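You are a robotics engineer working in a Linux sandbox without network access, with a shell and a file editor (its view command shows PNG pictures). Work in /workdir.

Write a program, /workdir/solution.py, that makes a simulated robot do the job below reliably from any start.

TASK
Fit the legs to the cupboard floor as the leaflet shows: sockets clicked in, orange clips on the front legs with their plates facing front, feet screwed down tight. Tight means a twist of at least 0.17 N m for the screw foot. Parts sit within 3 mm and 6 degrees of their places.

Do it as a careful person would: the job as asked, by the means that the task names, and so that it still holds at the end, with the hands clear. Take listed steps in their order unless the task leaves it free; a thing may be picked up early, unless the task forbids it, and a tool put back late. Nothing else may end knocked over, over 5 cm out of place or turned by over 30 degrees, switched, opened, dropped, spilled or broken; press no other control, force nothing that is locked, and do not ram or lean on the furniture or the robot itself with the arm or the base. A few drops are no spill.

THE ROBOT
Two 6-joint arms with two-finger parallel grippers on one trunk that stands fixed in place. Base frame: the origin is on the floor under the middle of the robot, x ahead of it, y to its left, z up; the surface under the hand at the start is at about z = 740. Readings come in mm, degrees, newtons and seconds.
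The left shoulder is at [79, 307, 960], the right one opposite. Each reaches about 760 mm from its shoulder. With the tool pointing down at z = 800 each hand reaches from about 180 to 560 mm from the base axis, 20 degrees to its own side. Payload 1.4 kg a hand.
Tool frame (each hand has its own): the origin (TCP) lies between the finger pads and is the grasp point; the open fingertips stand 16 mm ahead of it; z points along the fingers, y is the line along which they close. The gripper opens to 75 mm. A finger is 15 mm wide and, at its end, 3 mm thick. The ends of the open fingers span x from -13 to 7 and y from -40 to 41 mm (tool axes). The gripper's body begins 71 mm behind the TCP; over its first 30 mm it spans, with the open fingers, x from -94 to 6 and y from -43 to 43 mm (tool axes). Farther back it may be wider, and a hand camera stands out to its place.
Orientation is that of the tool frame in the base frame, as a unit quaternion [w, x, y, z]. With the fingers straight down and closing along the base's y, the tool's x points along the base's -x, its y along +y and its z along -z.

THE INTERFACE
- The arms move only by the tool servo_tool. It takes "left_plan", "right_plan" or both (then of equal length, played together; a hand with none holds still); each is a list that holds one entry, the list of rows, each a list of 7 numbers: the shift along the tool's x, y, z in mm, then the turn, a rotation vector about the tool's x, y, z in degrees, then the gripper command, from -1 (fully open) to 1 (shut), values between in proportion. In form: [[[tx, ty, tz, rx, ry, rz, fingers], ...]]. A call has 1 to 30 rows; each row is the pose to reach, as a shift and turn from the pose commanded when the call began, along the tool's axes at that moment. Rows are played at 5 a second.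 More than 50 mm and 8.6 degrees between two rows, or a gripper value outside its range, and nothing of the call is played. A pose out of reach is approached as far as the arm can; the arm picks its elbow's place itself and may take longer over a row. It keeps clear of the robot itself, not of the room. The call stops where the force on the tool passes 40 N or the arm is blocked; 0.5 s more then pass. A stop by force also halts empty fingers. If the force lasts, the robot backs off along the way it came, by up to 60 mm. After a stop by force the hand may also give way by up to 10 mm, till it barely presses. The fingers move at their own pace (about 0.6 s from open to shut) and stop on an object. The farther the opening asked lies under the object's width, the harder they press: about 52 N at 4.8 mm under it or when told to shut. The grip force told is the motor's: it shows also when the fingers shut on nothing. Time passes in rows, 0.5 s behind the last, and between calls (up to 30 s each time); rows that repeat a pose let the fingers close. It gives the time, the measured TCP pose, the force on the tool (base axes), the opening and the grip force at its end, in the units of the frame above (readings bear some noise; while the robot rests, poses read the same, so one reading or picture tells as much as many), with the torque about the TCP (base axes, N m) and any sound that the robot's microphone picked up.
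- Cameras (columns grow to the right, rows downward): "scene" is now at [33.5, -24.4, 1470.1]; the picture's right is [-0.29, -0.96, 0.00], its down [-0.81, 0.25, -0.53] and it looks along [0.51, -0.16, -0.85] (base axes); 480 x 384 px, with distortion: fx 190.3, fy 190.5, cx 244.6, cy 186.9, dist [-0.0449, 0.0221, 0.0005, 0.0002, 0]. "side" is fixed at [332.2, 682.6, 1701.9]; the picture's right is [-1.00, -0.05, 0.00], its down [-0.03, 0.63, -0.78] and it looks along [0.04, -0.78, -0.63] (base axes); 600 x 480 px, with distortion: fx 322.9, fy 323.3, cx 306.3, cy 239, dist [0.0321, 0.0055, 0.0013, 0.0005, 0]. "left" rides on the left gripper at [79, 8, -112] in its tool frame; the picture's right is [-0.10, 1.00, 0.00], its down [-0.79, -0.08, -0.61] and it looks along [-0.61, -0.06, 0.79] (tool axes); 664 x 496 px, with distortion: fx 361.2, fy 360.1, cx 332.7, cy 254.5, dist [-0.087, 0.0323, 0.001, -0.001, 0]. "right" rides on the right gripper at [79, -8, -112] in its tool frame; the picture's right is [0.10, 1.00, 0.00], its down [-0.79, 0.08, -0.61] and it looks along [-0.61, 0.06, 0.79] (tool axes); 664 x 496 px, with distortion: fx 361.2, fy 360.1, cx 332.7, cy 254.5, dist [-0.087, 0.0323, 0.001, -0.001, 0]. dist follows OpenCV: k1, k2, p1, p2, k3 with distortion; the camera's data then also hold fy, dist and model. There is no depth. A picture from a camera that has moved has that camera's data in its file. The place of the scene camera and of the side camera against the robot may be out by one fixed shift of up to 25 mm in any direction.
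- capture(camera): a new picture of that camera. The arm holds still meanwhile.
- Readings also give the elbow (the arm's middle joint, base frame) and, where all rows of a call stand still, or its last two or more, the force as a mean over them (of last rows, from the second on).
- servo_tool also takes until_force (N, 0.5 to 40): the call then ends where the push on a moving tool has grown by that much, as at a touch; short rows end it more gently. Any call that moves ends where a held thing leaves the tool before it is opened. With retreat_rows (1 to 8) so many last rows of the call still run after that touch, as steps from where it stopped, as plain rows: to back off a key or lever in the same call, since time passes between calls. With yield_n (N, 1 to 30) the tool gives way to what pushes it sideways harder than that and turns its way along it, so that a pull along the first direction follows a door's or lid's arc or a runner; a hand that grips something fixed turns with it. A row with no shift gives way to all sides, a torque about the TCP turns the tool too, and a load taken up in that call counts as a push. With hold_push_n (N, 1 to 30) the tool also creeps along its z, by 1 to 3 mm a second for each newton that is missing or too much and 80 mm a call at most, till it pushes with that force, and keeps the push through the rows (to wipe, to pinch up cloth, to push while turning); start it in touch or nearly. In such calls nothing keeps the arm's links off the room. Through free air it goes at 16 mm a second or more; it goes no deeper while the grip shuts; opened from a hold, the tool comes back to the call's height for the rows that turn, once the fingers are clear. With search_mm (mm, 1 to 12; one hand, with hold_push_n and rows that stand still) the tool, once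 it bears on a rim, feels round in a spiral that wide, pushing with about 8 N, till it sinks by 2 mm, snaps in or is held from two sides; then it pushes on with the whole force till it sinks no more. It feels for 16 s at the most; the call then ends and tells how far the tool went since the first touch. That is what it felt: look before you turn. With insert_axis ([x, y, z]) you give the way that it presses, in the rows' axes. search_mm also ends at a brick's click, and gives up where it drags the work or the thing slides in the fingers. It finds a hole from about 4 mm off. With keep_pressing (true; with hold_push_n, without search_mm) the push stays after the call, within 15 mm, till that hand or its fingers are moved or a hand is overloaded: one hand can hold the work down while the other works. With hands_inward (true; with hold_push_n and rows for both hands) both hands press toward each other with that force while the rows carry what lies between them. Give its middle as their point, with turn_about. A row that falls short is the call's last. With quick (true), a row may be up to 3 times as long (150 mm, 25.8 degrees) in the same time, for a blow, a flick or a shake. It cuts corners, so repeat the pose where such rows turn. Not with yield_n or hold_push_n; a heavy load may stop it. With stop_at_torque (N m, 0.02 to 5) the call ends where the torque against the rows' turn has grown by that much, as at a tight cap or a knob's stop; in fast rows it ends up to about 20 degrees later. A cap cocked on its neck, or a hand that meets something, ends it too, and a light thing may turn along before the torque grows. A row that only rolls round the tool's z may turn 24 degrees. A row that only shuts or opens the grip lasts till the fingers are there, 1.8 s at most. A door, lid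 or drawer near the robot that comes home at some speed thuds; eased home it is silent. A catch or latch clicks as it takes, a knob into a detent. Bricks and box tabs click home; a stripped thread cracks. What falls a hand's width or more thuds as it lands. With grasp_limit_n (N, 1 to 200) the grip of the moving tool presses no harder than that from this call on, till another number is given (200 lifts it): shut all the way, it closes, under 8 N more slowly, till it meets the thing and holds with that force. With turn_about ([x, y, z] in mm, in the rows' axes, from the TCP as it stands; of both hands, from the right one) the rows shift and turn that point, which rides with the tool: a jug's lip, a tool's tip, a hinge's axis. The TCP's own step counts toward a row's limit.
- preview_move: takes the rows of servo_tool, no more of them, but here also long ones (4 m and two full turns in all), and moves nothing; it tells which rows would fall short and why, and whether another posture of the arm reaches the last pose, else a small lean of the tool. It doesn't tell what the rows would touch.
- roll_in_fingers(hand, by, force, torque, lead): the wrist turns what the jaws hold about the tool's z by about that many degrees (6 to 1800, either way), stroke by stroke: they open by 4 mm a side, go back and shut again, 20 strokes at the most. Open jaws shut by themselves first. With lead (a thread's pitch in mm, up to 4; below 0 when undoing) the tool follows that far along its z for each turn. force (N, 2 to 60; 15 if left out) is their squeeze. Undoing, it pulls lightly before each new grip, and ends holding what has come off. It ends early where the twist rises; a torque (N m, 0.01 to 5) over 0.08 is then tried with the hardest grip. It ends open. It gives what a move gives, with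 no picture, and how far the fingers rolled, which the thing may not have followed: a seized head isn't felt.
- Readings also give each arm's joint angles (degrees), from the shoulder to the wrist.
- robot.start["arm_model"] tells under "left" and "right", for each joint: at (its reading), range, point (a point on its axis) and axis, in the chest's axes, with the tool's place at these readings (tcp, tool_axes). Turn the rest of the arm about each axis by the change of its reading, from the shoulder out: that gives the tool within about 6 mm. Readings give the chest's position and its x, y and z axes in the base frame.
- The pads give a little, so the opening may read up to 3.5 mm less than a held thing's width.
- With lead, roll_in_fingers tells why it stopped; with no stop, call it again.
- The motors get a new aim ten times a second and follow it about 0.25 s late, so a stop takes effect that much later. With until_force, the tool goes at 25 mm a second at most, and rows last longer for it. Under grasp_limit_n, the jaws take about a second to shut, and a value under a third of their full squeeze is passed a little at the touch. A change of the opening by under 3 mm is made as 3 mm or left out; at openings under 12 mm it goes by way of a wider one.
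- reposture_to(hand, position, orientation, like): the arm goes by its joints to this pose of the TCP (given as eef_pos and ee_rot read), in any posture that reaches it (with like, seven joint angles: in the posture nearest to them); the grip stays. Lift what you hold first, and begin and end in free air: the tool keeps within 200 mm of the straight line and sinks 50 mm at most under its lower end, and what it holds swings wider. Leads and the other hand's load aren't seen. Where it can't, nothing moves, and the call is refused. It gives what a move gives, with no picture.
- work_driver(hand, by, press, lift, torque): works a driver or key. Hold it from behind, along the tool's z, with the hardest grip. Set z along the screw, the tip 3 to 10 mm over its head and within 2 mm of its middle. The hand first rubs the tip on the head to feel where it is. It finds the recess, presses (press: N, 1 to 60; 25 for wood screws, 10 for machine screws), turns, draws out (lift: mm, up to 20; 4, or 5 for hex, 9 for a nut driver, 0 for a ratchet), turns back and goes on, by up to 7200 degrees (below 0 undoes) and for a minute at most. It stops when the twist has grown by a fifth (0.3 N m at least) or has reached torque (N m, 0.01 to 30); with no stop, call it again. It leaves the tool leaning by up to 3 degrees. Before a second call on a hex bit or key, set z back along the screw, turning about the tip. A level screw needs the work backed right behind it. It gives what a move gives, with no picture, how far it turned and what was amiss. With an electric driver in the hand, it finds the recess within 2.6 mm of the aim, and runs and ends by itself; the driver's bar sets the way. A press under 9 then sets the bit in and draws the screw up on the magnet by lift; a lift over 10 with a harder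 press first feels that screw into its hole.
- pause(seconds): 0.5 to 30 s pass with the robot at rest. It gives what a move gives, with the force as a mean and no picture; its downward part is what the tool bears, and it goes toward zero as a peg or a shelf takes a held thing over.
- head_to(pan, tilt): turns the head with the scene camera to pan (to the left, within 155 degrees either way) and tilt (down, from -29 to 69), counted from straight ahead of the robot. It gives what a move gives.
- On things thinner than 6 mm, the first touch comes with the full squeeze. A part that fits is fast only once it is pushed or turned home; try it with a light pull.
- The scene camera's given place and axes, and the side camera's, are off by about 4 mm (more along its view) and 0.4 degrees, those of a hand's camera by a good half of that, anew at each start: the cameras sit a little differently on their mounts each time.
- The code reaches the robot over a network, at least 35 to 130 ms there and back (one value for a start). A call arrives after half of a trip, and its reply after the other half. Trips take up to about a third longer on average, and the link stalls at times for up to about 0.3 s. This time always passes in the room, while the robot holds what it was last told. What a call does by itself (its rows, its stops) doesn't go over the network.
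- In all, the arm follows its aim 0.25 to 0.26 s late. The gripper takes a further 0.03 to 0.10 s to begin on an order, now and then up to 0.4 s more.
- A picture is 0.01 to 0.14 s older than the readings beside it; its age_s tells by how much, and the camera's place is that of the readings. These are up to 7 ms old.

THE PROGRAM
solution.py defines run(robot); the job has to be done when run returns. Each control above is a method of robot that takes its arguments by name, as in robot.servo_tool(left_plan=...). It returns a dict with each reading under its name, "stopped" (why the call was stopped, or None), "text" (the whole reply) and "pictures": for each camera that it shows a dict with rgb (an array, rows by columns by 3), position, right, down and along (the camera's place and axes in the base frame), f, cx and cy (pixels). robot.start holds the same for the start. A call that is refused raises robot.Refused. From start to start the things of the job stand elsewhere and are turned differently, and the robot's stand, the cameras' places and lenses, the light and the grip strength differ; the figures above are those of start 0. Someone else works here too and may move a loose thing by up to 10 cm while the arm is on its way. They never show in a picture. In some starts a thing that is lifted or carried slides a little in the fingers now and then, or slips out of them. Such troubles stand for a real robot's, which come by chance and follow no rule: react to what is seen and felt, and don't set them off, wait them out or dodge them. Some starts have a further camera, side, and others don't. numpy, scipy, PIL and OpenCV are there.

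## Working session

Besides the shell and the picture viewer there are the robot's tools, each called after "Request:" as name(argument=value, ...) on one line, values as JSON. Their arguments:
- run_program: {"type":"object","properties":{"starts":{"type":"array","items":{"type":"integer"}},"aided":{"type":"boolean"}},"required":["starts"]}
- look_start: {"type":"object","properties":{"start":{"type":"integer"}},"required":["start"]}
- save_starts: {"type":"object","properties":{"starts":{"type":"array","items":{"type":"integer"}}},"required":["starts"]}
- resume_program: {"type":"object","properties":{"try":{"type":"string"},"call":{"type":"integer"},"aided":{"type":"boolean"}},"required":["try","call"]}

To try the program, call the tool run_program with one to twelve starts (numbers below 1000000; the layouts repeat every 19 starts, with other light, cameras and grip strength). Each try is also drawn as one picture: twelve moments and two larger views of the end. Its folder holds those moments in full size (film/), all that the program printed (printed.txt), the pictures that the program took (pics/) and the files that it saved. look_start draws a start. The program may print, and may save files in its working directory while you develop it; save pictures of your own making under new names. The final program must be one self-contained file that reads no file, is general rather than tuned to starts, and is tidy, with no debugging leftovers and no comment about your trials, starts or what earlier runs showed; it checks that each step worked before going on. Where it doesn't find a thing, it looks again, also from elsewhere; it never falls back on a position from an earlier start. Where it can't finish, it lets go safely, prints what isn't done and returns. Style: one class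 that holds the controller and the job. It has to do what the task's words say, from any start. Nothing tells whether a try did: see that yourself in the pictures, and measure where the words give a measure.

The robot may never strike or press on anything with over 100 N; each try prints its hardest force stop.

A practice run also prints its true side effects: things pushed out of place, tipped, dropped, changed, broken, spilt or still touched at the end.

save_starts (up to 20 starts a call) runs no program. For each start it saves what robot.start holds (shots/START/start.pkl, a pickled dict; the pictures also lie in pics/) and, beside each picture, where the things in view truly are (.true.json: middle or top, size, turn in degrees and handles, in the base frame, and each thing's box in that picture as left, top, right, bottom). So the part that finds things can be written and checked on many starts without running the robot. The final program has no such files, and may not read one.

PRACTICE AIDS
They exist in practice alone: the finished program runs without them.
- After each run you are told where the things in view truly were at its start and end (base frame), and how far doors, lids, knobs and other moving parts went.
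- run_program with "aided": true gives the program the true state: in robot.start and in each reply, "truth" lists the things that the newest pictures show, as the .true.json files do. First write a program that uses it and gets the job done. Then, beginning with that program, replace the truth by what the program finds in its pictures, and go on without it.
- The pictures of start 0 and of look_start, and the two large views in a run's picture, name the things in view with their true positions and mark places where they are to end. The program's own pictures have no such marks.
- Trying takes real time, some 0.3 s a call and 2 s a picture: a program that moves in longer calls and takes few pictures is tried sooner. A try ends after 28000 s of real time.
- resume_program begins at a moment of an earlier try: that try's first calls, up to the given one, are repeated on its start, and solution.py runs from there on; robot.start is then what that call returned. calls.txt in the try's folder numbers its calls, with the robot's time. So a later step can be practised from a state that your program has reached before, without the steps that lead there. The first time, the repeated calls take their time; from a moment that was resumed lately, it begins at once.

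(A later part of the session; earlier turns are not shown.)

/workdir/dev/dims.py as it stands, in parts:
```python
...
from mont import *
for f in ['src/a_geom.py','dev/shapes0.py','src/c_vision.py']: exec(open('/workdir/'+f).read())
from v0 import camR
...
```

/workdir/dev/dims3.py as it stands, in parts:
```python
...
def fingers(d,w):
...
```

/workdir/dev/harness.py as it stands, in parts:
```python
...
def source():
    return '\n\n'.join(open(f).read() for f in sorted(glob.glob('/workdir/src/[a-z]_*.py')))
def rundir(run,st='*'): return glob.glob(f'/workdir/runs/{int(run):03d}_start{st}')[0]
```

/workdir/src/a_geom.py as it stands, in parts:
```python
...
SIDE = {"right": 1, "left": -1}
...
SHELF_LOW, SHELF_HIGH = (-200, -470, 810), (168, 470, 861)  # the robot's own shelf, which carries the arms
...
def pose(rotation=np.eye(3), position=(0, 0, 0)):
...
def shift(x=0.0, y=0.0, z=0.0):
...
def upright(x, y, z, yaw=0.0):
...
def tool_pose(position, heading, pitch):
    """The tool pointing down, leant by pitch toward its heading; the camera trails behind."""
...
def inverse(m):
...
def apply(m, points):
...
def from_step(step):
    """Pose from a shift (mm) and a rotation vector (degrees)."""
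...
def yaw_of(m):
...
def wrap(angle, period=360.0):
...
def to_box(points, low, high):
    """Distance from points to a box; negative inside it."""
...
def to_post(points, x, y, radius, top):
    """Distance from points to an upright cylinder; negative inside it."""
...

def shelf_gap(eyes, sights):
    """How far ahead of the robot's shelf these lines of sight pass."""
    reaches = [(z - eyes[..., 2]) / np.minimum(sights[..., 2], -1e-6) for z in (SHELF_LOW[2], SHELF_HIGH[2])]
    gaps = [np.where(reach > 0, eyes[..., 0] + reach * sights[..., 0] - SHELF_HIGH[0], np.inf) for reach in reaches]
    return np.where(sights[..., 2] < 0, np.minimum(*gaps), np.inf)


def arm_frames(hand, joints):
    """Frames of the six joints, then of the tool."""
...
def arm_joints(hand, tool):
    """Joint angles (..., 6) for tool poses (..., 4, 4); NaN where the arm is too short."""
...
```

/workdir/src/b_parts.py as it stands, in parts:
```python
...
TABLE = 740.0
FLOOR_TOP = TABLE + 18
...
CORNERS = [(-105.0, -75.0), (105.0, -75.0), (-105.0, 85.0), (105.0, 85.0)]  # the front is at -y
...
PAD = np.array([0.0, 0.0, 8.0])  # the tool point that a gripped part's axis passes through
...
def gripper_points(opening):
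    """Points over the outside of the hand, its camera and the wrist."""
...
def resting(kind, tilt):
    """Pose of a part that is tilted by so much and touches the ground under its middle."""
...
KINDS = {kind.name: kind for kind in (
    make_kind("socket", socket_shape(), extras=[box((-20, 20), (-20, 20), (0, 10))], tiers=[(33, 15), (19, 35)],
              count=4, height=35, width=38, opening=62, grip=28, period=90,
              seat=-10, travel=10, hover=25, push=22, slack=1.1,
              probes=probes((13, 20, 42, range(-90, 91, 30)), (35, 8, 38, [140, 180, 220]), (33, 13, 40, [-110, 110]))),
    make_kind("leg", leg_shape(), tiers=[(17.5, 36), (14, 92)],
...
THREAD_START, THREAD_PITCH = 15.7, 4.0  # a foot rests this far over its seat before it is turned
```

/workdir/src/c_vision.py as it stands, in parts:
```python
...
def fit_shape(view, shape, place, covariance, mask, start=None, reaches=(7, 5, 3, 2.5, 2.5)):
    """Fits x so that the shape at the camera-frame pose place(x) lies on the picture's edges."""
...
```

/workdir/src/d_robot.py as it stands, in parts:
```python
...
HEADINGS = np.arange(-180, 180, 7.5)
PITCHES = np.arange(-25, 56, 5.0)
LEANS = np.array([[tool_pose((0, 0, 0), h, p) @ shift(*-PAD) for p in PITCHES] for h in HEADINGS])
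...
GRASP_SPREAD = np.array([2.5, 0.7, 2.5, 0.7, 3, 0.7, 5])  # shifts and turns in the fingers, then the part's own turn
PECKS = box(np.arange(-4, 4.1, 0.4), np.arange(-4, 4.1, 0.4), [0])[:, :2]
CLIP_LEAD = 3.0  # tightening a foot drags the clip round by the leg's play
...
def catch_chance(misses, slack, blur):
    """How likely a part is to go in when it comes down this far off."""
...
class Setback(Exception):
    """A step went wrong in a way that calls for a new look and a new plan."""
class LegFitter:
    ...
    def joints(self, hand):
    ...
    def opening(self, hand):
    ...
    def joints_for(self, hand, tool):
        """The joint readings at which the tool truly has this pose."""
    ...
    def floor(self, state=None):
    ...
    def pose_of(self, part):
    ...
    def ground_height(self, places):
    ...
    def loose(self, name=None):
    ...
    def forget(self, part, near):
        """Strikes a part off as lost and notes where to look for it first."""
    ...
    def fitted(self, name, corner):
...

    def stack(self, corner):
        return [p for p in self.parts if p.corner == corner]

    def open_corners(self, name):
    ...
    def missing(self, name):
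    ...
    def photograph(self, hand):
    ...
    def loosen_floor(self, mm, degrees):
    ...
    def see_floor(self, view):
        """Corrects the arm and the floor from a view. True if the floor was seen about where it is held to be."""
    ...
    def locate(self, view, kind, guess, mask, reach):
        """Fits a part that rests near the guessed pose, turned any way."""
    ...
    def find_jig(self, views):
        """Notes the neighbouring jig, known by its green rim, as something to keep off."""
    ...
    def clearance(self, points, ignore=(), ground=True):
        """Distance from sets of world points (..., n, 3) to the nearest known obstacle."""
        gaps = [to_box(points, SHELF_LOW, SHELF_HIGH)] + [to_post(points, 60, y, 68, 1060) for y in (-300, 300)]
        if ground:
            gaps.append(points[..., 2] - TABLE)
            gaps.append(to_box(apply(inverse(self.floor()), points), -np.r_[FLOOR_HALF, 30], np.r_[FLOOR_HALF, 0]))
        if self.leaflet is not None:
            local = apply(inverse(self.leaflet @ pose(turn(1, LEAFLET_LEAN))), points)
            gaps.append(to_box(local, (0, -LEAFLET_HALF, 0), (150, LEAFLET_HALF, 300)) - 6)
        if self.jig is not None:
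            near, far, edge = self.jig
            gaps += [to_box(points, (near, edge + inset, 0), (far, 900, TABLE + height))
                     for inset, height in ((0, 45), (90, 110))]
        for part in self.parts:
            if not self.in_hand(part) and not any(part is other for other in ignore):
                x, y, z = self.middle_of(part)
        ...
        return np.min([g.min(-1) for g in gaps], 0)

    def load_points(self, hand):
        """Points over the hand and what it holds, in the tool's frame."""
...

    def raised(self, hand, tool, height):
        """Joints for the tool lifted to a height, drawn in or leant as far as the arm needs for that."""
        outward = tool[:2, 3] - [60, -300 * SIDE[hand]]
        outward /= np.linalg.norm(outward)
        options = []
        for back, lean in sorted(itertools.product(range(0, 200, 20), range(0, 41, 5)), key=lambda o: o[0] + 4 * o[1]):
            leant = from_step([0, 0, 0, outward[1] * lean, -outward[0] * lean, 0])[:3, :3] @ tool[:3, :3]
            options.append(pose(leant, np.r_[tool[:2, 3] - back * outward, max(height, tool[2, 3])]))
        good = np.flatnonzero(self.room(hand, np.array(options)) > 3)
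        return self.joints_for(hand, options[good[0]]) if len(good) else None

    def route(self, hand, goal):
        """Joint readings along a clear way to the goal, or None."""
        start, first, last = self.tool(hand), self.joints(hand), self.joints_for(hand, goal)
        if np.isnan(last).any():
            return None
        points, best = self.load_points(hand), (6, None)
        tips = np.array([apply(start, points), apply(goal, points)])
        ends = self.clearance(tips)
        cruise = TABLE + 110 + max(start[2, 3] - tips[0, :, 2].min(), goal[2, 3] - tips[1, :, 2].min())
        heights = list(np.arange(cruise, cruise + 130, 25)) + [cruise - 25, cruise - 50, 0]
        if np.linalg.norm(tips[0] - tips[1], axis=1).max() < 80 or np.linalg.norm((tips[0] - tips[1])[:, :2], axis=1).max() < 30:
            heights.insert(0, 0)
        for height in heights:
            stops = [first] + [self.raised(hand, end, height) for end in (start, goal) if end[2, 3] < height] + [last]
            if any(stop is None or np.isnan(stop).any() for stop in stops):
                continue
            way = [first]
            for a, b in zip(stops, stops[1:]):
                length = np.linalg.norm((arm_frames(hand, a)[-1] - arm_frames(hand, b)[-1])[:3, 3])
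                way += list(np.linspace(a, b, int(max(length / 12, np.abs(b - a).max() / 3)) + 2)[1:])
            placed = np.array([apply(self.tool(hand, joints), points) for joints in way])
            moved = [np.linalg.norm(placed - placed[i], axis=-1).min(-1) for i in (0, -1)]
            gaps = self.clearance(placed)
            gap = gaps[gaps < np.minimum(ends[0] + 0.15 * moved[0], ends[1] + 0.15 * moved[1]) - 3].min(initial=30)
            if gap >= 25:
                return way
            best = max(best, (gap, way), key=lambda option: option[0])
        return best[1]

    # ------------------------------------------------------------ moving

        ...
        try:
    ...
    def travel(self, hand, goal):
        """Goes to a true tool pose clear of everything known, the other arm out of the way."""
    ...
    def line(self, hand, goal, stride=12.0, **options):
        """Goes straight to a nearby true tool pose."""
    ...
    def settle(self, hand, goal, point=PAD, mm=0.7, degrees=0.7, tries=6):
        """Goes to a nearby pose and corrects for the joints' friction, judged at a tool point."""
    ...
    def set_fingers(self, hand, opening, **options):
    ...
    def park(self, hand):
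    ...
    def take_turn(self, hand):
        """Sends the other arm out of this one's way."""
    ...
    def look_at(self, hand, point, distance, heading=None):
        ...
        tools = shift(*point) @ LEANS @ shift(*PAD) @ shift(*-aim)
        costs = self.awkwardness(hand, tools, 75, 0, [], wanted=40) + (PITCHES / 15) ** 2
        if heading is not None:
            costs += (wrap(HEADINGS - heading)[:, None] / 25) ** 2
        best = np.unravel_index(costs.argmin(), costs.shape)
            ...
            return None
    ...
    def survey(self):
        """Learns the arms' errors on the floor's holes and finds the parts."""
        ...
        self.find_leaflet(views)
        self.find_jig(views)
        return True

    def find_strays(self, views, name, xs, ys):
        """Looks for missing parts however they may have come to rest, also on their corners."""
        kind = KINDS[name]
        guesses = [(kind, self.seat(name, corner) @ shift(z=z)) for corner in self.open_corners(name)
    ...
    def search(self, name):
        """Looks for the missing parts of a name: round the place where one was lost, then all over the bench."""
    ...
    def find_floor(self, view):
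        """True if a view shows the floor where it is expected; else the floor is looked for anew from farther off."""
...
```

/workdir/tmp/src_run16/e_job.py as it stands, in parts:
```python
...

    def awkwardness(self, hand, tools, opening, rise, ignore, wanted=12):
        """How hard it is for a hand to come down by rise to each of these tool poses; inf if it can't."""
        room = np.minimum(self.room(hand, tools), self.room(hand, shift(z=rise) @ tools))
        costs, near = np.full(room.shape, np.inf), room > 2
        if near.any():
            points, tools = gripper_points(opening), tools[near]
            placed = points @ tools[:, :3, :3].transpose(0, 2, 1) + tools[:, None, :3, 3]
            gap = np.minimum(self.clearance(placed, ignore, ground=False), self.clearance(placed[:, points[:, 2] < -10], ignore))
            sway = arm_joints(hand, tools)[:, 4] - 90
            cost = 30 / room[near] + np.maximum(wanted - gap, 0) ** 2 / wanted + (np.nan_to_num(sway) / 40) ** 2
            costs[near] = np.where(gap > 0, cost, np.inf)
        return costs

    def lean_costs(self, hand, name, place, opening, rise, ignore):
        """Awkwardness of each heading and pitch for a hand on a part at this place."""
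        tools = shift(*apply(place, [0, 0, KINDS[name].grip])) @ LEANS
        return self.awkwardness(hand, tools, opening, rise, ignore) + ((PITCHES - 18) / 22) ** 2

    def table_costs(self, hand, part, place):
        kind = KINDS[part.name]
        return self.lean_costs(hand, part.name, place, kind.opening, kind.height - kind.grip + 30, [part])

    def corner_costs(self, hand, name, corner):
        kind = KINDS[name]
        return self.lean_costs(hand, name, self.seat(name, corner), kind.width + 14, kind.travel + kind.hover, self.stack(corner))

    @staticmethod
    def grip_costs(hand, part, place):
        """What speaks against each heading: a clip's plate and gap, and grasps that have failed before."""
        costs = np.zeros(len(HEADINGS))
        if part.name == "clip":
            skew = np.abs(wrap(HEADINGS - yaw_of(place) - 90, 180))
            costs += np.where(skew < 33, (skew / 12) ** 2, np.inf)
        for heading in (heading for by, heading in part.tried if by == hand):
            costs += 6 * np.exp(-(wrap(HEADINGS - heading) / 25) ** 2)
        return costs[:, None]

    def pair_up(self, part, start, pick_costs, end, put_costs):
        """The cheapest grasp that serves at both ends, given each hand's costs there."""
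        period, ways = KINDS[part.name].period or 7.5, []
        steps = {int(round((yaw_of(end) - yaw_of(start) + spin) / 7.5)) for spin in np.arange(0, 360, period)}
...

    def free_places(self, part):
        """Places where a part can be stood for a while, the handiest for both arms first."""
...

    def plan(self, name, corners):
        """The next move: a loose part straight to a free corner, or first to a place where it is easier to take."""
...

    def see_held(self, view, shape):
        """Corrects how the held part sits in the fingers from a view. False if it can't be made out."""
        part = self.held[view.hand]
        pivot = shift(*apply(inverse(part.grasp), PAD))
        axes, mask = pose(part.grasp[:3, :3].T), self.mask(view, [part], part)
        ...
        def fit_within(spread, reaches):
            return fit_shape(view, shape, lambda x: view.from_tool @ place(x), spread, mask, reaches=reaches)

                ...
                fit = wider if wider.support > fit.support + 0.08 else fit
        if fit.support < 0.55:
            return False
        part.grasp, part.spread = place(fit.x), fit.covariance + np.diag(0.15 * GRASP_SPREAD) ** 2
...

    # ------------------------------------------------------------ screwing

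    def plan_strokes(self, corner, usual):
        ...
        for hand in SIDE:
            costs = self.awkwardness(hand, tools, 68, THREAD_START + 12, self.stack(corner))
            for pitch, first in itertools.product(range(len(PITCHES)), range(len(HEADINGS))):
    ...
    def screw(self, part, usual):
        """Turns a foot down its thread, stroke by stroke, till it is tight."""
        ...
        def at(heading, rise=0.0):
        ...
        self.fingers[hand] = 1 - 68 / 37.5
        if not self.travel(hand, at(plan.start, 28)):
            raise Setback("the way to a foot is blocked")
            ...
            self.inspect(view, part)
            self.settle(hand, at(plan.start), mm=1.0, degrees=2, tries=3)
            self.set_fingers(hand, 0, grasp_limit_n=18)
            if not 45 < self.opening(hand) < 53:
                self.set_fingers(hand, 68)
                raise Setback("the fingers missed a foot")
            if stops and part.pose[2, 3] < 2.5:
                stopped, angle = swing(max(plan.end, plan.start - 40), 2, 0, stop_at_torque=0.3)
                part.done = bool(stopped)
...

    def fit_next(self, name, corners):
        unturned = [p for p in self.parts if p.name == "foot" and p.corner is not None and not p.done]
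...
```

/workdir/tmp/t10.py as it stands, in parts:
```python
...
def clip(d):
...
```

```bash
cd /workdir && cat > tmp/ed.py <<'EOF'
def sub(fn,a,b):
    s=open(fn).read(); assert s.count(a)==1,(fn,a,s.count(a)); open(fn,'w').write(s.replace(a,b))
def cut(fn,a,b,new):
    s=open(fn).read(); assert s.count(a)==1,(fn,a,s.count(a)); i=s.index(a); j=s.index(b,i+1) if b else len(s); open(fn,'w').write(s[:i]+new+s[j:])
A,B,C,D,E=['/workdir/src/'+n+'.py' for n in('a_geom','b_parts','c_vision','d_robot','e_job')]
EOF
python3 - <<'EOF'
exec(open('/workdir/tmp/ed.py').read())
cut(D,'    def raised(self','    # ------------------------------------------------------------ moving','''    def raised(self, hand, tool, height):
        """Joints for the tool lifted to a height, shifted or leant as far as the arm needs for that."""
        outward = tool[:2, 3] - [60, -300 * SIDE[hand]]
        outward /= np.linalg.norm(outward)
        options, changes = [], itertools.product(range(-80, 200, 20), range(0, 41, 5))
        for back, lean in sorted(changes, key=lambda change: abs(change[0]) + 4 * change[1]):
            leant = from_step([0, 0, 0, outward[1] * lean, -outward[0] * lean, 0])[:3, :3] @ tool[:3, :3]
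            options.append(pose(leant, np.r_[tool[:2, 3] - back * outward, max(height, tool[2, 3])]))
        points = self.load_points(hand)
        for option in np.array(options)[self.room(hand, np.array(options)) > 3]:
            if to_robot(apply(option, points)).min() > 10:
                return self.joints_for(hand, option)
        return None

    def ascent(self, hand, tool, height):
        """Joints on the way from a pose up to a height: first out from under the robot's shelf, then up."""
        if tool[2, 3] >= height:
            return []
        placed = apply(tool, self.load_points(hand))
        overlap = SHELF_HIGH[0] + 12 - placed[placed[:, 2] < SHELF_HIGH[2], 0].min(initial=np.inf)
        if overlap < 3:
            return [self.raised(hand, tool, height)]
        tool = shift(x=overlap) @ tool
        return [self.joints_for(hand, tool), self.raised(hand, tool, height)]

    def route(self, hand, goal):
        """Joint readings along a clear way to the goal, or None."""
        start, first, last = self.tool(hand), self.joints(hand), self.joints_for(hand, goal)
        if np.isnan(last).any():
            return None
        points, best = self.load_points(hand), (6, None)
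        tips = np.array([apply(start, points), apply(goal, points)])
        ends, moves = self.clearance(tips), tips[1] - tips[0]
        cruise = TABLE + 110 + max(start[2, 3] - tips[0, :, 2].min(), goal[2, 3] - tips[1, :, 2].min())
        heights = list(np.arange(cruise, cruise + 130, 25)) + [cruise - 25, cruise - 50, 0]
        if np.linalg.norm(moves, axis=1).max() < 80 or np.linalg.norm(moves[:, :2], axis=1).max() < 30:
            heights.insert(0, 0)
        for height in heights:
            stops = [first] + self.ascent(hand, start, height) + self.ascent(hand, goal, height)[::-1] + [last]
            if any(stop is None or np.isnan(stop).any() for stop in stops):
                continue
            way = self.way_through(hand, stops)
            placed = np.array([apply(self.tool(hand, joints), points) for joints in way])
            moved = [np.linalg.norm(placed - placed[i], axis=-1).min(-1) for i in (0, -1)]
            gaps = self.clearance(placed)
            gap = gaps[gaps < np.minimum(ends[0] + 0.15 * moved[0], ends[1] + 0.15 * moved[1]) - 3].min(initial=30)
            if gap >= 25:
                return way
            best = max(best, (gap, way), key=lambda option: option[0])
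        return best[1]

    @staticmethod
    def way_through(hand, stops):
        way = stops[:1]
        for a, b in zip(stops, stops[1:]):
            length = np.linalg.norm((arm_frames(hand, a)[-1] - arm_frames(hand, b)[-1])[:3, 3])
            way += list(np.linspace(a, b, int(max(length / 12, np.abs(b - a).max() / 3)) + 2)[1:])
        return way

''')
sub(D,'''        gaps = [to_box(points, SHELF_LOW, SHELF_HIGH)] + [to_post(points, 60, y, 68, 1060) for y in (-300, 300)]
''','''        gaps = [to_robot(points)]
''')
sub(A,'''def shelf_gap(''','''def to_robot(points):
    """Distance from points to the robot's shelf and the arms' bases."""
    return np.min([to_box(points, SHELF_LOW, SHELF_HIGH)] + [to_post(points, 60, y, 68, 1060) for y in (-300, 300)], 0)


def shelf_gap(''')
sub(D,'''wanted=40) + (PITCHES / 15) ** 2
''','''wanted=40) + (PITCHES / 15) ** 2
        costs += self.blindness(hand, tools, point)
''')
sub(D,'''        self.find_jig(views)
        return True
''','''        self.find_jig(views)
        for name in KINDS:
            if self.missing(name):
                self.search(name)
        return True
''')

cut(E,'    def awkwardness(','    def pair_up(','''    def awkwardness(self, hand, tools, opening, rise, ignore, wanted=12):
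        """How hard it is for a hand to come down by rise to each of these tool poses; inf if it can't."""
        room = np.minimum(self.room(hand, tools), self.room(hand, shift(z=rise) @ tools))
        costs, near = np.full(room.shape, np.inf), room > 2
        if near.any():
            points, tools = gripper_points(opening), tools[near]
            placed = points @ tools[:, :3, :3].transpose(0, 2, 1) + tools[:, None, :3, 3]
            gap = np.min([self.clearance(placed, ignore, ground=False), to_robot(placed + [0, 0, rise]).min(-1),
                          self.clearance(placed[:, points[:, 2] < -10], ignore)], 0)
            sway = np.nan_to_num(arm_joints(hand, tools)[:, 4] - 90)
            cost = 30 / room[near] + np.maximum(wanted - gap, 0) ** 2 / wanted + (sway / 40) ** 2
            costs[near] = np.where(gap > -3, cost, np.inf)
        return costs

    def blindness(self, hand, tools, point):
        """How badly the robot's shelf hides a point from the camera at each of these tool poses."""
        eyes = (tools @ self.mount[hand])[..., :3, 3]
        return np.clip(6 - shelf_gap(eyes, np.subtract(point, eyes)) / 2, 0, 20)

    def lean_costs(self, hand, point, opening, rise, ignore):
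        """Awkwardness of each heading and pitch for a hand whose pads meet at a point."""
        tools = shift(*point) @ LEANS
        costs = self.awkwardness(hand, tools, opening, rise, ignore) + ((PITCHES - 18) / 22) ** 2
        return costs + self.blindness(hand, shift(z=rise) @ tools, point)

    def table_costs(self, part, place):
        kind = part.kind
        return {hand: self.lean_costs(hand, apply(place, [0, 0, kind.grip]), kind.opening, kind.rise, [part])
                for hand in SIDE}

    def corner_costs(self, name, corner):
        kind, ignore = KINDS[name], self.stack(corner) + [p for p in self.loose(name) if self.on_floor(p)]
        point = apply(self.seat(name, corner), [0, 0, kind.grip])
        return {hand: self.lean_costs(hand, point, kind.width + 14, kind.travel + kind.hover, ignore) for hand in SIDE}

    def on_floor(self, part):
        return self.ground_height(part.pose[:3, 3]) > TABLE

    def repeat_costs(self, hand, part, headings):
        """What speaks against headings from which the hand has tried for this part before."""
        earlier = [heading for by, heading, spot in self.tried
                   if by == hand and np.linalg.norm(spot - part.pose[:3, 3]) < 25]
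        return 6 * np.exp(-(wrap(np.subtract.outer(headings, earlier)) / 25) ** 2).sum(-1)

    def grip_costs(self, hand, part, place):
        costs = self.repeat_costs(hand, part, HEADINGS)
        if part.name == "clip":  # the fingers have to keep off its plate and its gap
            skew = np.abs(wrap(HEADINGS - yaw_of(place) - 90, 180))
            costs += np.where(skew < 33, (skew / 12) ** 2, np.inf)
        return costs[:, None]

''')
sub(E,'period, ways = KINDS[part.name].period or 7.5, []','period, ways = part.kind.period or 7.5, []')
cut(E,'    def stack(self','    def free_places','')
cut(E,'    def plan(self','    def see_held','''    def plan(self, name):
        """The next move: a loose part straight to a free corner, or first to a place where it is easier to take."""
        parts, corners = self.loose(name), self.open_corners(name)
        picks = [self.table_costs(part, part.pose) for part in parts]
        puts = {corner: self.corner_costs(name, corner) for corner in corners}
        ways = {(index, corner): self.pair_up(part, part.pose, picks[index], self.seat(name, corner), puts[corner])
                for index, part in enumerate(parts) for corner in corners}
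        pairings = [list(enumerate(order)) for order in itertools.permutations(corners, len(parts))]
        pairing = min(pairings, key=lambda pairs: sum(min(ways[pair].cost, 40) for pair in pairs))

        def urgency(pair):
            pick, put = (min(c.min() for c in costs.values()) for costs in (picks[pair[0]], puts[pair[1]]))
            return min(pick, 199) + min(ways[pair].cost, 99) - 3 * min(put, 20) - 150 * self.on_floor(parts[pair[0]])

        index, corner = min(pairing, key=urgency)
        part, best = parts[index], ways[index, corner]
        best.corner = corner
        for place in self.free_places(part) if best.cost > 20 else []:
            there = self.table_costs(part, place)
            for yaw in np.arange(0, part.kind.period or 1, 15):
                rest = place @ upright(0, 0, 0, yaw)
                way = self.pair_up(part, part.pose, picks[index], rest, there)
                way.cost += 8 + self.pair_up(part, rest, there, self.seat(name, corner), puts[corner]).cost
                best = min(best, way, key=lambda option: option.cost)
        if np.isinf(best.cost):
            self.forget(part, part.pose[:2, 3])
            raise Setback(f"no hand can take a {name} to its corner")
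        return best

    def plan_righting(self, part):
        """The grasp across a fallen part, and the place, that let a hand turn it toward upright most easily."""
        kind, pitches, ways = part.kind, np.arange(-35, 51, 5.0), []
        point, rest = apply(part.pose, [0, 0, kind.grip]), resting(kind, kind.righted)
        spins = np.array([upright(0, 0, 0, spin) for spin in HEADINGS[::2]])[:, None] @ rest
        places = self.free_places(part)[:5]
        for hand, spin, side in itertools.product(SIDE, np.arange(0, 360, kind.period or 45), (-90, 90)):
            lying = part.pose @ upright(0, 0, 0, spin)
            heading = yaw_of(lying) + side
            tools = np.array([tool_pose(point, heading, pitch) @ shift(*-PAD) for pitch in pitches])
            picks = self.awkwardness(hand, tools, kind.opening, kind.rise, [part], 8)
            picks += self.repeat_costs(hand, part, heading) + self.blindness(hand, shift(z=kind.rise) @ tools, point)
            for place in places if np.isfinite(picks).any() else []:
                puts = self.awkwardness(hand, place @ spins @ inverse(lying) @ tools, kind.width + 14, 30, [part], 8)
                costs = picks + puts.min(0)
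                ways.append(Record(cost=costs.min(), hand=hand, heading=heading, pitch=pitches[costs.argmin()],
                                   lying=lying, place=place, rest=rest))
        best = min(ways, key=lambda way: way.cost, default=None)
        if best is None or np.isinf(best.cost):
            self.forget(part, point[:2])
            raise Setback(f"no hand can stand a fallen {part.name} up")
        return best

    def handiest(self, hand, poses, rise, ignore):
        """Which of these poses of the held part is the handiest."""
        part = self.held[hand]
        costs = self.awkwardness(hand, np.array(poses) @ inverse(part.grasp), part.kind.width + 14, rise, ignore)
        return None if np.isinf(costs.min()) else costs.argmin()

    # ------------------------------------------------------------ taking hold

    def see_part(self, view, part):
        """Corrects a loose part's place from a view. Gives how far it was off, or None if it isn't there."""
        fit = self.locate(view, part.kind, part.pose, self.mask(view, [part], part), 36)
        if fit.support < 0.6 or fit.count < 25:
            return None
        part.pose = fit.pose
        return np.linalg.norm(fit.moved)

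''')
cut(E,'    def see_held','        pivot = shift','''    def see_held(self, view):
        """Corrects how the held part sits in the fingers from a view."""
        part = self.held[view.hand]
''')
sub(E,'return fit_shape(view, shape, lambda x: view.from_tool @ place(x), spread, mask, reaches=reaches)','return fit_shape(view, part.kind.shape, lambda x: view.from_tool @ place(x), spread, mask, reaches=reaches)')
cut(E,'        if fit.support < 0.55:\n            return False','    # ------------------------------------------------------------ screwing','''        if fit.support > 0.55:
            part.grasp, part.spread = place(fit.x), fit.covariance + np.diag(0.15 * GRASP_SPREAD) ** 2

    def pick(self, hand, part, heading, pitch):
        kind = part.kind
        self.tried.append((hand, heading, part.pose[:3, 3]))
        self.take_turn(hand)
        self.fingers[hand] = 1 - kind.opening / 37.5

        def grip_pose(rise=0.0):
            return tool_pose(apply(part.pose, [0, 0, kind.grip]) + [0, 0, rise], heading, pitch) @ shift(*-PAD)

        for _ in range(3):
            if not self.travel(hand, grip_pose(kind.rise)):
                raise Setback(f"the way to a {part.name} is blocked")
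            moved = self.see_part(self.photograph(hand), part)
            if moved is None:
                self.forget(part, part.pose[:2, 3])
                raise Setback(f"a {part.name} is not where it was")
            if moved < 7:
                break
            if np.isinf(self.awkwardness(hand, grip_pose()[None], kind.opening, kind.rise, [part])[0]):
                raise Setback(f"a {part.name} has to be taken another way")
        self.line(hand, grip_pose(kind.rise))
        if not self.settle(hand, grip_pose(), mm=1.2, degrees=1.5, tries=4):
            raise Setback(f"the fingers did not get round a {part.name}")
        self.set_fingers(hand, 0, grasp_limit_n=200)
        if not kind.width - 5 < self.opening(hand) < kind.width + 3:
            self.set_fingers(hand, kind.opening)
            self.forget(part, part.pose[:2, 3])
            raise Setback(f"the fingers missed a {part.name}")
        part.grasp, part.spread = inverse(self.tool(hand)) @ part.pose, np.diag(GRASP_SPREAD) ** 2
        part.grasp[1, 3] -= apply(part.grasp, [0, 0, kind.grip])[1]
        self.held[hand] = part
        self.see_held(self.photograph(hand))
        self.rise(hand, max(28, kind.travel + 8) if self.on_floor(part) else 28)

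    def let_go(self, hand):
        part, self.held[hand] = self.held[hand], None
        self.set_fingers(hand, part.kind.width + 14)

    def rise(self, hand, mm):
        self.line(hand, shift(z=mm) @ self.tool(hand))

    def set_down(self, hand, poses):
        """Puts the held part down in the handiest of these poses. False if the hand can't get to any."""
        part, choice = self.held[hand], self.handiest(hand, poses, 30, [])
        if choice is None or not self.travel(hand, shift(z=25) @ poses[choice] @ inverse(part.grasp)):
            return False
        view = self.photograph(hand)
        self.see_floor(view)
        self.see_held(view)
        goal = poses[choice] @ inverse(part.grasp)
        self.settle(hand, shift(z=8) @ goal, mm=1.5, tries=3)
        self.line(hand, shift(z=-12) @ goal, 2, until_force=8)
        part.pose = shift(*(self.tool(hand) @ part.grasp - poses[choice])[:2, 3]) @ poses[choice]
        self.let_go(hand)
        self.rise(hand, KINDS[part.name].rise + 10)
        if part.kind.tilt:
            self.forget(part, part.pose[:2, 3])
        else:
            part.kind = KINDS[part.name]
        return True

    def stand_up(self, part):
        way = self.plan_righting(part)
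        part.pose = way.lying
        self.pick(way.hand, part, way.heading, way.pitch)
        if not self.set_down(way.hand, [way.place @ upright(0, 0, 0, spin) @ way.rest for spin in HEADINGS]):
            raise Setback(f"a fallen {part.name} can't be brought to a free place")

    # ------------------------------------------------------------ fitting

    def look(self, hand):
        """Measures the held part and the floor in one view. False if the hand had to go and look for the floor."""
        view = self.photograph(hand)
        self.see_held(view)
        return self.find_floor(view)

    def line_up(self, hand, corner):
        """Brings the held part over a corner. Gives the turn at which it is to go in."""
        part = self.held[hand]
        kind, above = part.kind, part.kind.travel + part.kind.hover
        spins = np.arange(0, 360, kind.period or 7.5) + CLIP_LEAD * (part.name == "clip")
        asides = [-0.5 * np.array(CORNERS[corner])] if part.name == "leg" else []  # a leg hides its own socket
        for aside in asides + [(0, 0)] * 4:
            seat = self.seat(part.name, corner)
            choice = self.handiest(hand, [seat @ upright(0, 0, 0, spin) for spin in spins], above, self.stack(corner))
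            if choice is None:
                break
            goal = upright(*aside, above, spins[choice])
            if self.travel(hand, seat @ goal @ inverse(part.grasp)) and self.look(hand):
                if np.linalg.norm(self.held_offset(hand, corner) - [0, 0, above]) < 7:
                    return spins[choice]
        raise Setback(f"the {part.name} can't be brought over its corner")

    def held_offset(self, hand, corner):
        part = self.held[hand]
        return (inverse(self.seat(part.name, corner)) @ self.tool(hand) @ part.grasp)[:3, 3]

    def insert(self, hand, corner):
        """Pushes the held part home at a corner, trying again to one side where it meets the rim."""
        part, spin = self.held[hand], self.line_up(hand, corner)
        kind, home = part.kind, THREAD_START * (part.name == "foot")

        def goal(x, y, z):
            return self.seat(part.name, corner) @ upright(x, y, z, spin) @ inverse(part.grasp)

        odds, rims = 1 / (1 + np.sum(PECKS ** 2, 1) / 2.5) ** 2.5, [kind.travel]
        for attempt in range(15):
            if attempt % 3 == 0:
                self.settle(hand, goal(0, 0, kind.travel + 5), part.grasp[:3, 3], mm=1.0, tries=4)
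                if not self.look(hand):
                    spin = self.line_up(hand, corner)
            aim = PECKS[(catch_chance(PECKS[:, None] - PECKS, kind.slack, 0.4) @ odds).argmax()]
            self.settle(hand, goal(*aim, kind.travel + 2), part.grasp[:3, 3], mm=0.5)
            tried, clicks = self.held_offset(hand, corner)[:2], self.clicks
            for push in (kind.push, kind.push + 8):
                self.line(hand, goal(*aim, home - 24), 3, until_force=push)
                self.loosen_floor(0.4, 0.15)
                *aim, height = self.held_offset(hand, corner)
                if self.clicks > clicks if part.name == "socket" else height < home + 2.5:
                    return self.leave_fitted(hand, corner)
                if height > np.median(rims) - 3:
                    rims.append(height)
                    break
            odds *= 1 - 0.85 * catch_chance(PECKS - tried, kind.slack, 0.25)
            self.rise(hand, kind.travel + 4 - height)
        raise Setback(f"the {part.name} would not go in")

    def leave_fitted(self, hand, corner):
        """Lets go of a part at its corner and checks by eye that it sits right."""
        part = self.held[hand]
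        kind, home = KINDS[part.name], THREAD_START * (part.name == "foot")
        yaw = wrap(yaw_of(inverse(self.floor()) @ self.tool(hand) @ part.grasp), kind.period) if kind.period else 0
        part.kind, part.corner, part.pose = kind, corner, upright(0, 0, home, yaw)
        self.let_go(hand)
        self.rise(hand, 12 if part.name == "foot" else kind.travel + 20)
        view = self.photograph(hand)
        self.see_floor(view)
        self.inspect(view, part)
        askew = part.name == "clip" and abs(yaw_of(part.pose) - CLIP_LEAD) > 2 + 0.5 * self.setbacks
        if part.name == "socket":
            part.pose = np.eye(4)
        elif part.pose[2, 3] > home + 4 or askew:
            part.pose, part.corner = self.pose_of(part), None
            raise Setback(f"the {part.name} does not sit right")
        part.done = part.name != "foot"

    def inspect(self, view, part):
        """Measures the height and turn of a part at its corner. False if it can't be made out."""
        base = view.from_world @ self.pose_of(part)
        spread = np.diag([0.7, 0.7, 4, 0.5, 0.5, 6 if part.kind.period else 0.01]) ** 2
        mask = view.robot if part.name == "foot" else self.mask(view, [part], part)
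        fits = [fit_shape(view, part.kind.shape, lambda x: base @ from_step(x), spread, mask, reaches=reaches)
                for reaches in ((5, 3, 2.5, 2.5), (16, 11, 7, 5, 3, 2.5))]
        fit = fits[int(fits[1].support > fits[0].support + 0.08)]
        if fit.support < 0.6 or fit.count < 30:
            return False
        part.pose = part.pose @ upright(0, 0, fit.x[2], fit.x[5])
        return True

''')
sub(E,'68, THREAD_START + 12, self.stack(corner))','68, THREAD_START + 22, self.stack(corner))')
cut(E,'''        if not self.travel(hand, at(plan.start, 28)):''','            self.settle(hand, at(plan.start), mm=1.0','''        if not (self.travel(hand, at(plan.start, 22)) and self.find_floor(self.photograph(hand))):
            raise Setback("the hand did not get over a foot")
        self.line(hand, at(plan.start, 22))
        turned, stops = 0.0, 0
        while turned < 2600 and stops < 6 and not part.done:
            self.settle(hand, at(plan.start), mm=1.5, degrees=2, tries=2)
            view = self.photograph(hand)
            self.loosen_floor(0.5, 0.2)
            if not any([self.see_floor(view), self.inspect(view, part)]):
                raise Setback("a foot can't be made out")
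''')
sub(E,'''            self.set_fingers(hand, 0, grasp_limit_n=18)
''','''            last = stops > 0 and part.pose[2, 3] < 2.5
            self.set_fingers(hand, 0, grasp_limit_n=22 if last else 18)
''')
sub(E,'            if stops and part.pose[2, 3] < 2.5:\n','            if last:\n')
cut(E,'    def fit_next(self',None,'''    def fit_next(self, name):
        unturned = [p for p in self.parts if p.name == "foot" and p.corner is not None and not p.done]
        if unturned:
            return self.screw(unturned[0], None)
        if self.missing(name):
            self.search(name)
        if not self.loose(name):
            raise Setback(f"a {name} can't be found")
        for part in self.loose(name):
            if part.kind.tilt:
                return self.stand_up(part)
        way = self.plan(name)
        self.pick(way.hand, way.part, way.heading, way.pitch)
        if way.corner is not None:
            self.insert(way.hand, way.corner)
            if name == "foot":
                self.screw(way.part, way.hand)
        else:
            spins = np.arange(0, 360, KINDS[name].period or 7.5)
            if not self.set_down(way.hand, [way.place @ upright(0, 0, 0, spin) for spin in spins]):
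                raise Setback(f"the {name} can't be brought to a free place")

    def free_hands(self):
        """Lifts the hands off the work and puts down whatever they still hold."""
        for hand in SIDE:
            part = self.held[hand]
            if self.tool(hand)[2, 3] < FLOOR_TOP + 140:
                self.rise(hand, 28)
            if part is not None:
                rests = [upright(0, 0, 0, spin) @ resting(part.kind, part.kind.tilt) for spin in HEADINGS]
                if not any(self.set_down(hand, place @ np.array(rests)) for place in self.free_places(part)):
                    self.line(hand, shift(z=TABLE - self.tool(hand)[2, 3]) @ self.tool(hand), 4, until_force=8)
                    self.let_go(hand)
                    self.forget(part, self.tool(hand)[:2, 3])
                    self.rise(hand, 60)

    def fit_all(self, name):
        """Fits all parts of a name, starting afresh after each setback. False if it has to give up."""
        self.setbacks, troubled = 0, False
        for _ in range(30):
            if not self.open_corners(name) or self.setbacks >= 10:
                break
            try:
                if troubled:
                    self.free_hands()
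                troubled = False
                self.fit_next(name)
            except Setback as setback:
                print(f"Trying again: {setback}.")
                self.setbacks, troubled = self.setbacks + 1, True
        return not self.open_corners(name)

    def run(self):
        try:
            if self.survey():
                all(self.fit_all(name) for name in KINDS)
            self.free_hands()
            for hand in SIDE:
                self.park(hand)
        except Setback as setback:
            print(f"Stopping: {setback}.")
        left = [f"{len(self.open_corners(name))} x {name}" for name in KINDS if self.open_corners(name)]
        print("Not done: " + ", ".join(left) if left else "All legs are fitted.")
''')
EOF
grep -n "plain_shape\|\.tried\|best_spin\|view.gripper" src/*.py; cat src/[a-e]_*.py > tmp/all.py; python3 -m pyflakes tmp/all.py 2>&1 | head
```

```text
src/d_robot.py:49:        self.parts, self.tried, self.lost_at = [], [], {}
src/e_job.py:43:        earlier = [heading for by, heading, spot in self.tried
src/e_job.py:168:        self.tried.append((hand, heading, part.pose[:3, 3]))
python3.13: No module named pyflakes
```

```bash
cd /workdir && ls && ls src dev tmp | head -150 && wc -l src/*.py && cat dev/mk.sh
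```

```text
__pycache__
dev
pics
runs
shots
solution.py
src
start0
tmp
dev:
__pycache__
base.py
cal0.py
cal1.py
cal2.py
dims.py
dims2.py
dims3.py
harness.py
instr.py
kin.py
mk.sh
mksnap.py
mont.py
off.py
rp.py
shapes0.py
sn.py
snap.py
stat.py
v0.py
x1.py
x2.py
x3.py
x4.py
x5.py
x6.py
x7.py

src:
a_geom.py
b_parts.py
c_vision.py
d_robot.py
e_job.py

tmp:
a.png
all.py
cal.pkl
cal_16_1.pkl
cal_16_11.pkl
cal_16_13.pkl
cal_16_16.pkl
cal_16_2.pkl
cal_16_8.pkl
ed.py
feet.pkl
m0.png
m1.png
mo
o1.txt
o2.txt
prev.pkl
rp
rp1
rp11
rp13
rp16
rp2
rp8
rp_10_.pkl
rp_11_13.pkl
rp_11_16.pkl
s1.txt
s2.txt
src_run16
t1.py
t10.py
t11.py
t12.py
t13.py
t14.py
t15.py
t16.py
t17.py
t18.py
t19.py
t2.py
t20.py
t21.py
t22.py
t23.py
t24.py
t25.py
t26.py
t27.py
t28.py
t29.py
t3.py
t30.py
t31.py
t32.py
t4.py
t5.py
t6.py
t7.py
t8.py
t9.py
  152 src/a_geom.py
  148 src/b_parts.py
  232 src/c_vision.py
  647 src/d_robot.py
  462 src/e_job.py
 1641 total
#!/bin/bash
# build a development solution.py from the sources and an experiment file
cd /workdir
{ echo "import sys; sys.path.insert(0,'/workdir/dev')"; echo "from harness import *"; for f in src/[a-z]_*.py; do cat $f; echo; echo; done; cat dev/instr.py; cat $1; } > solution.py
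python3 -m py_compile solution.py
```

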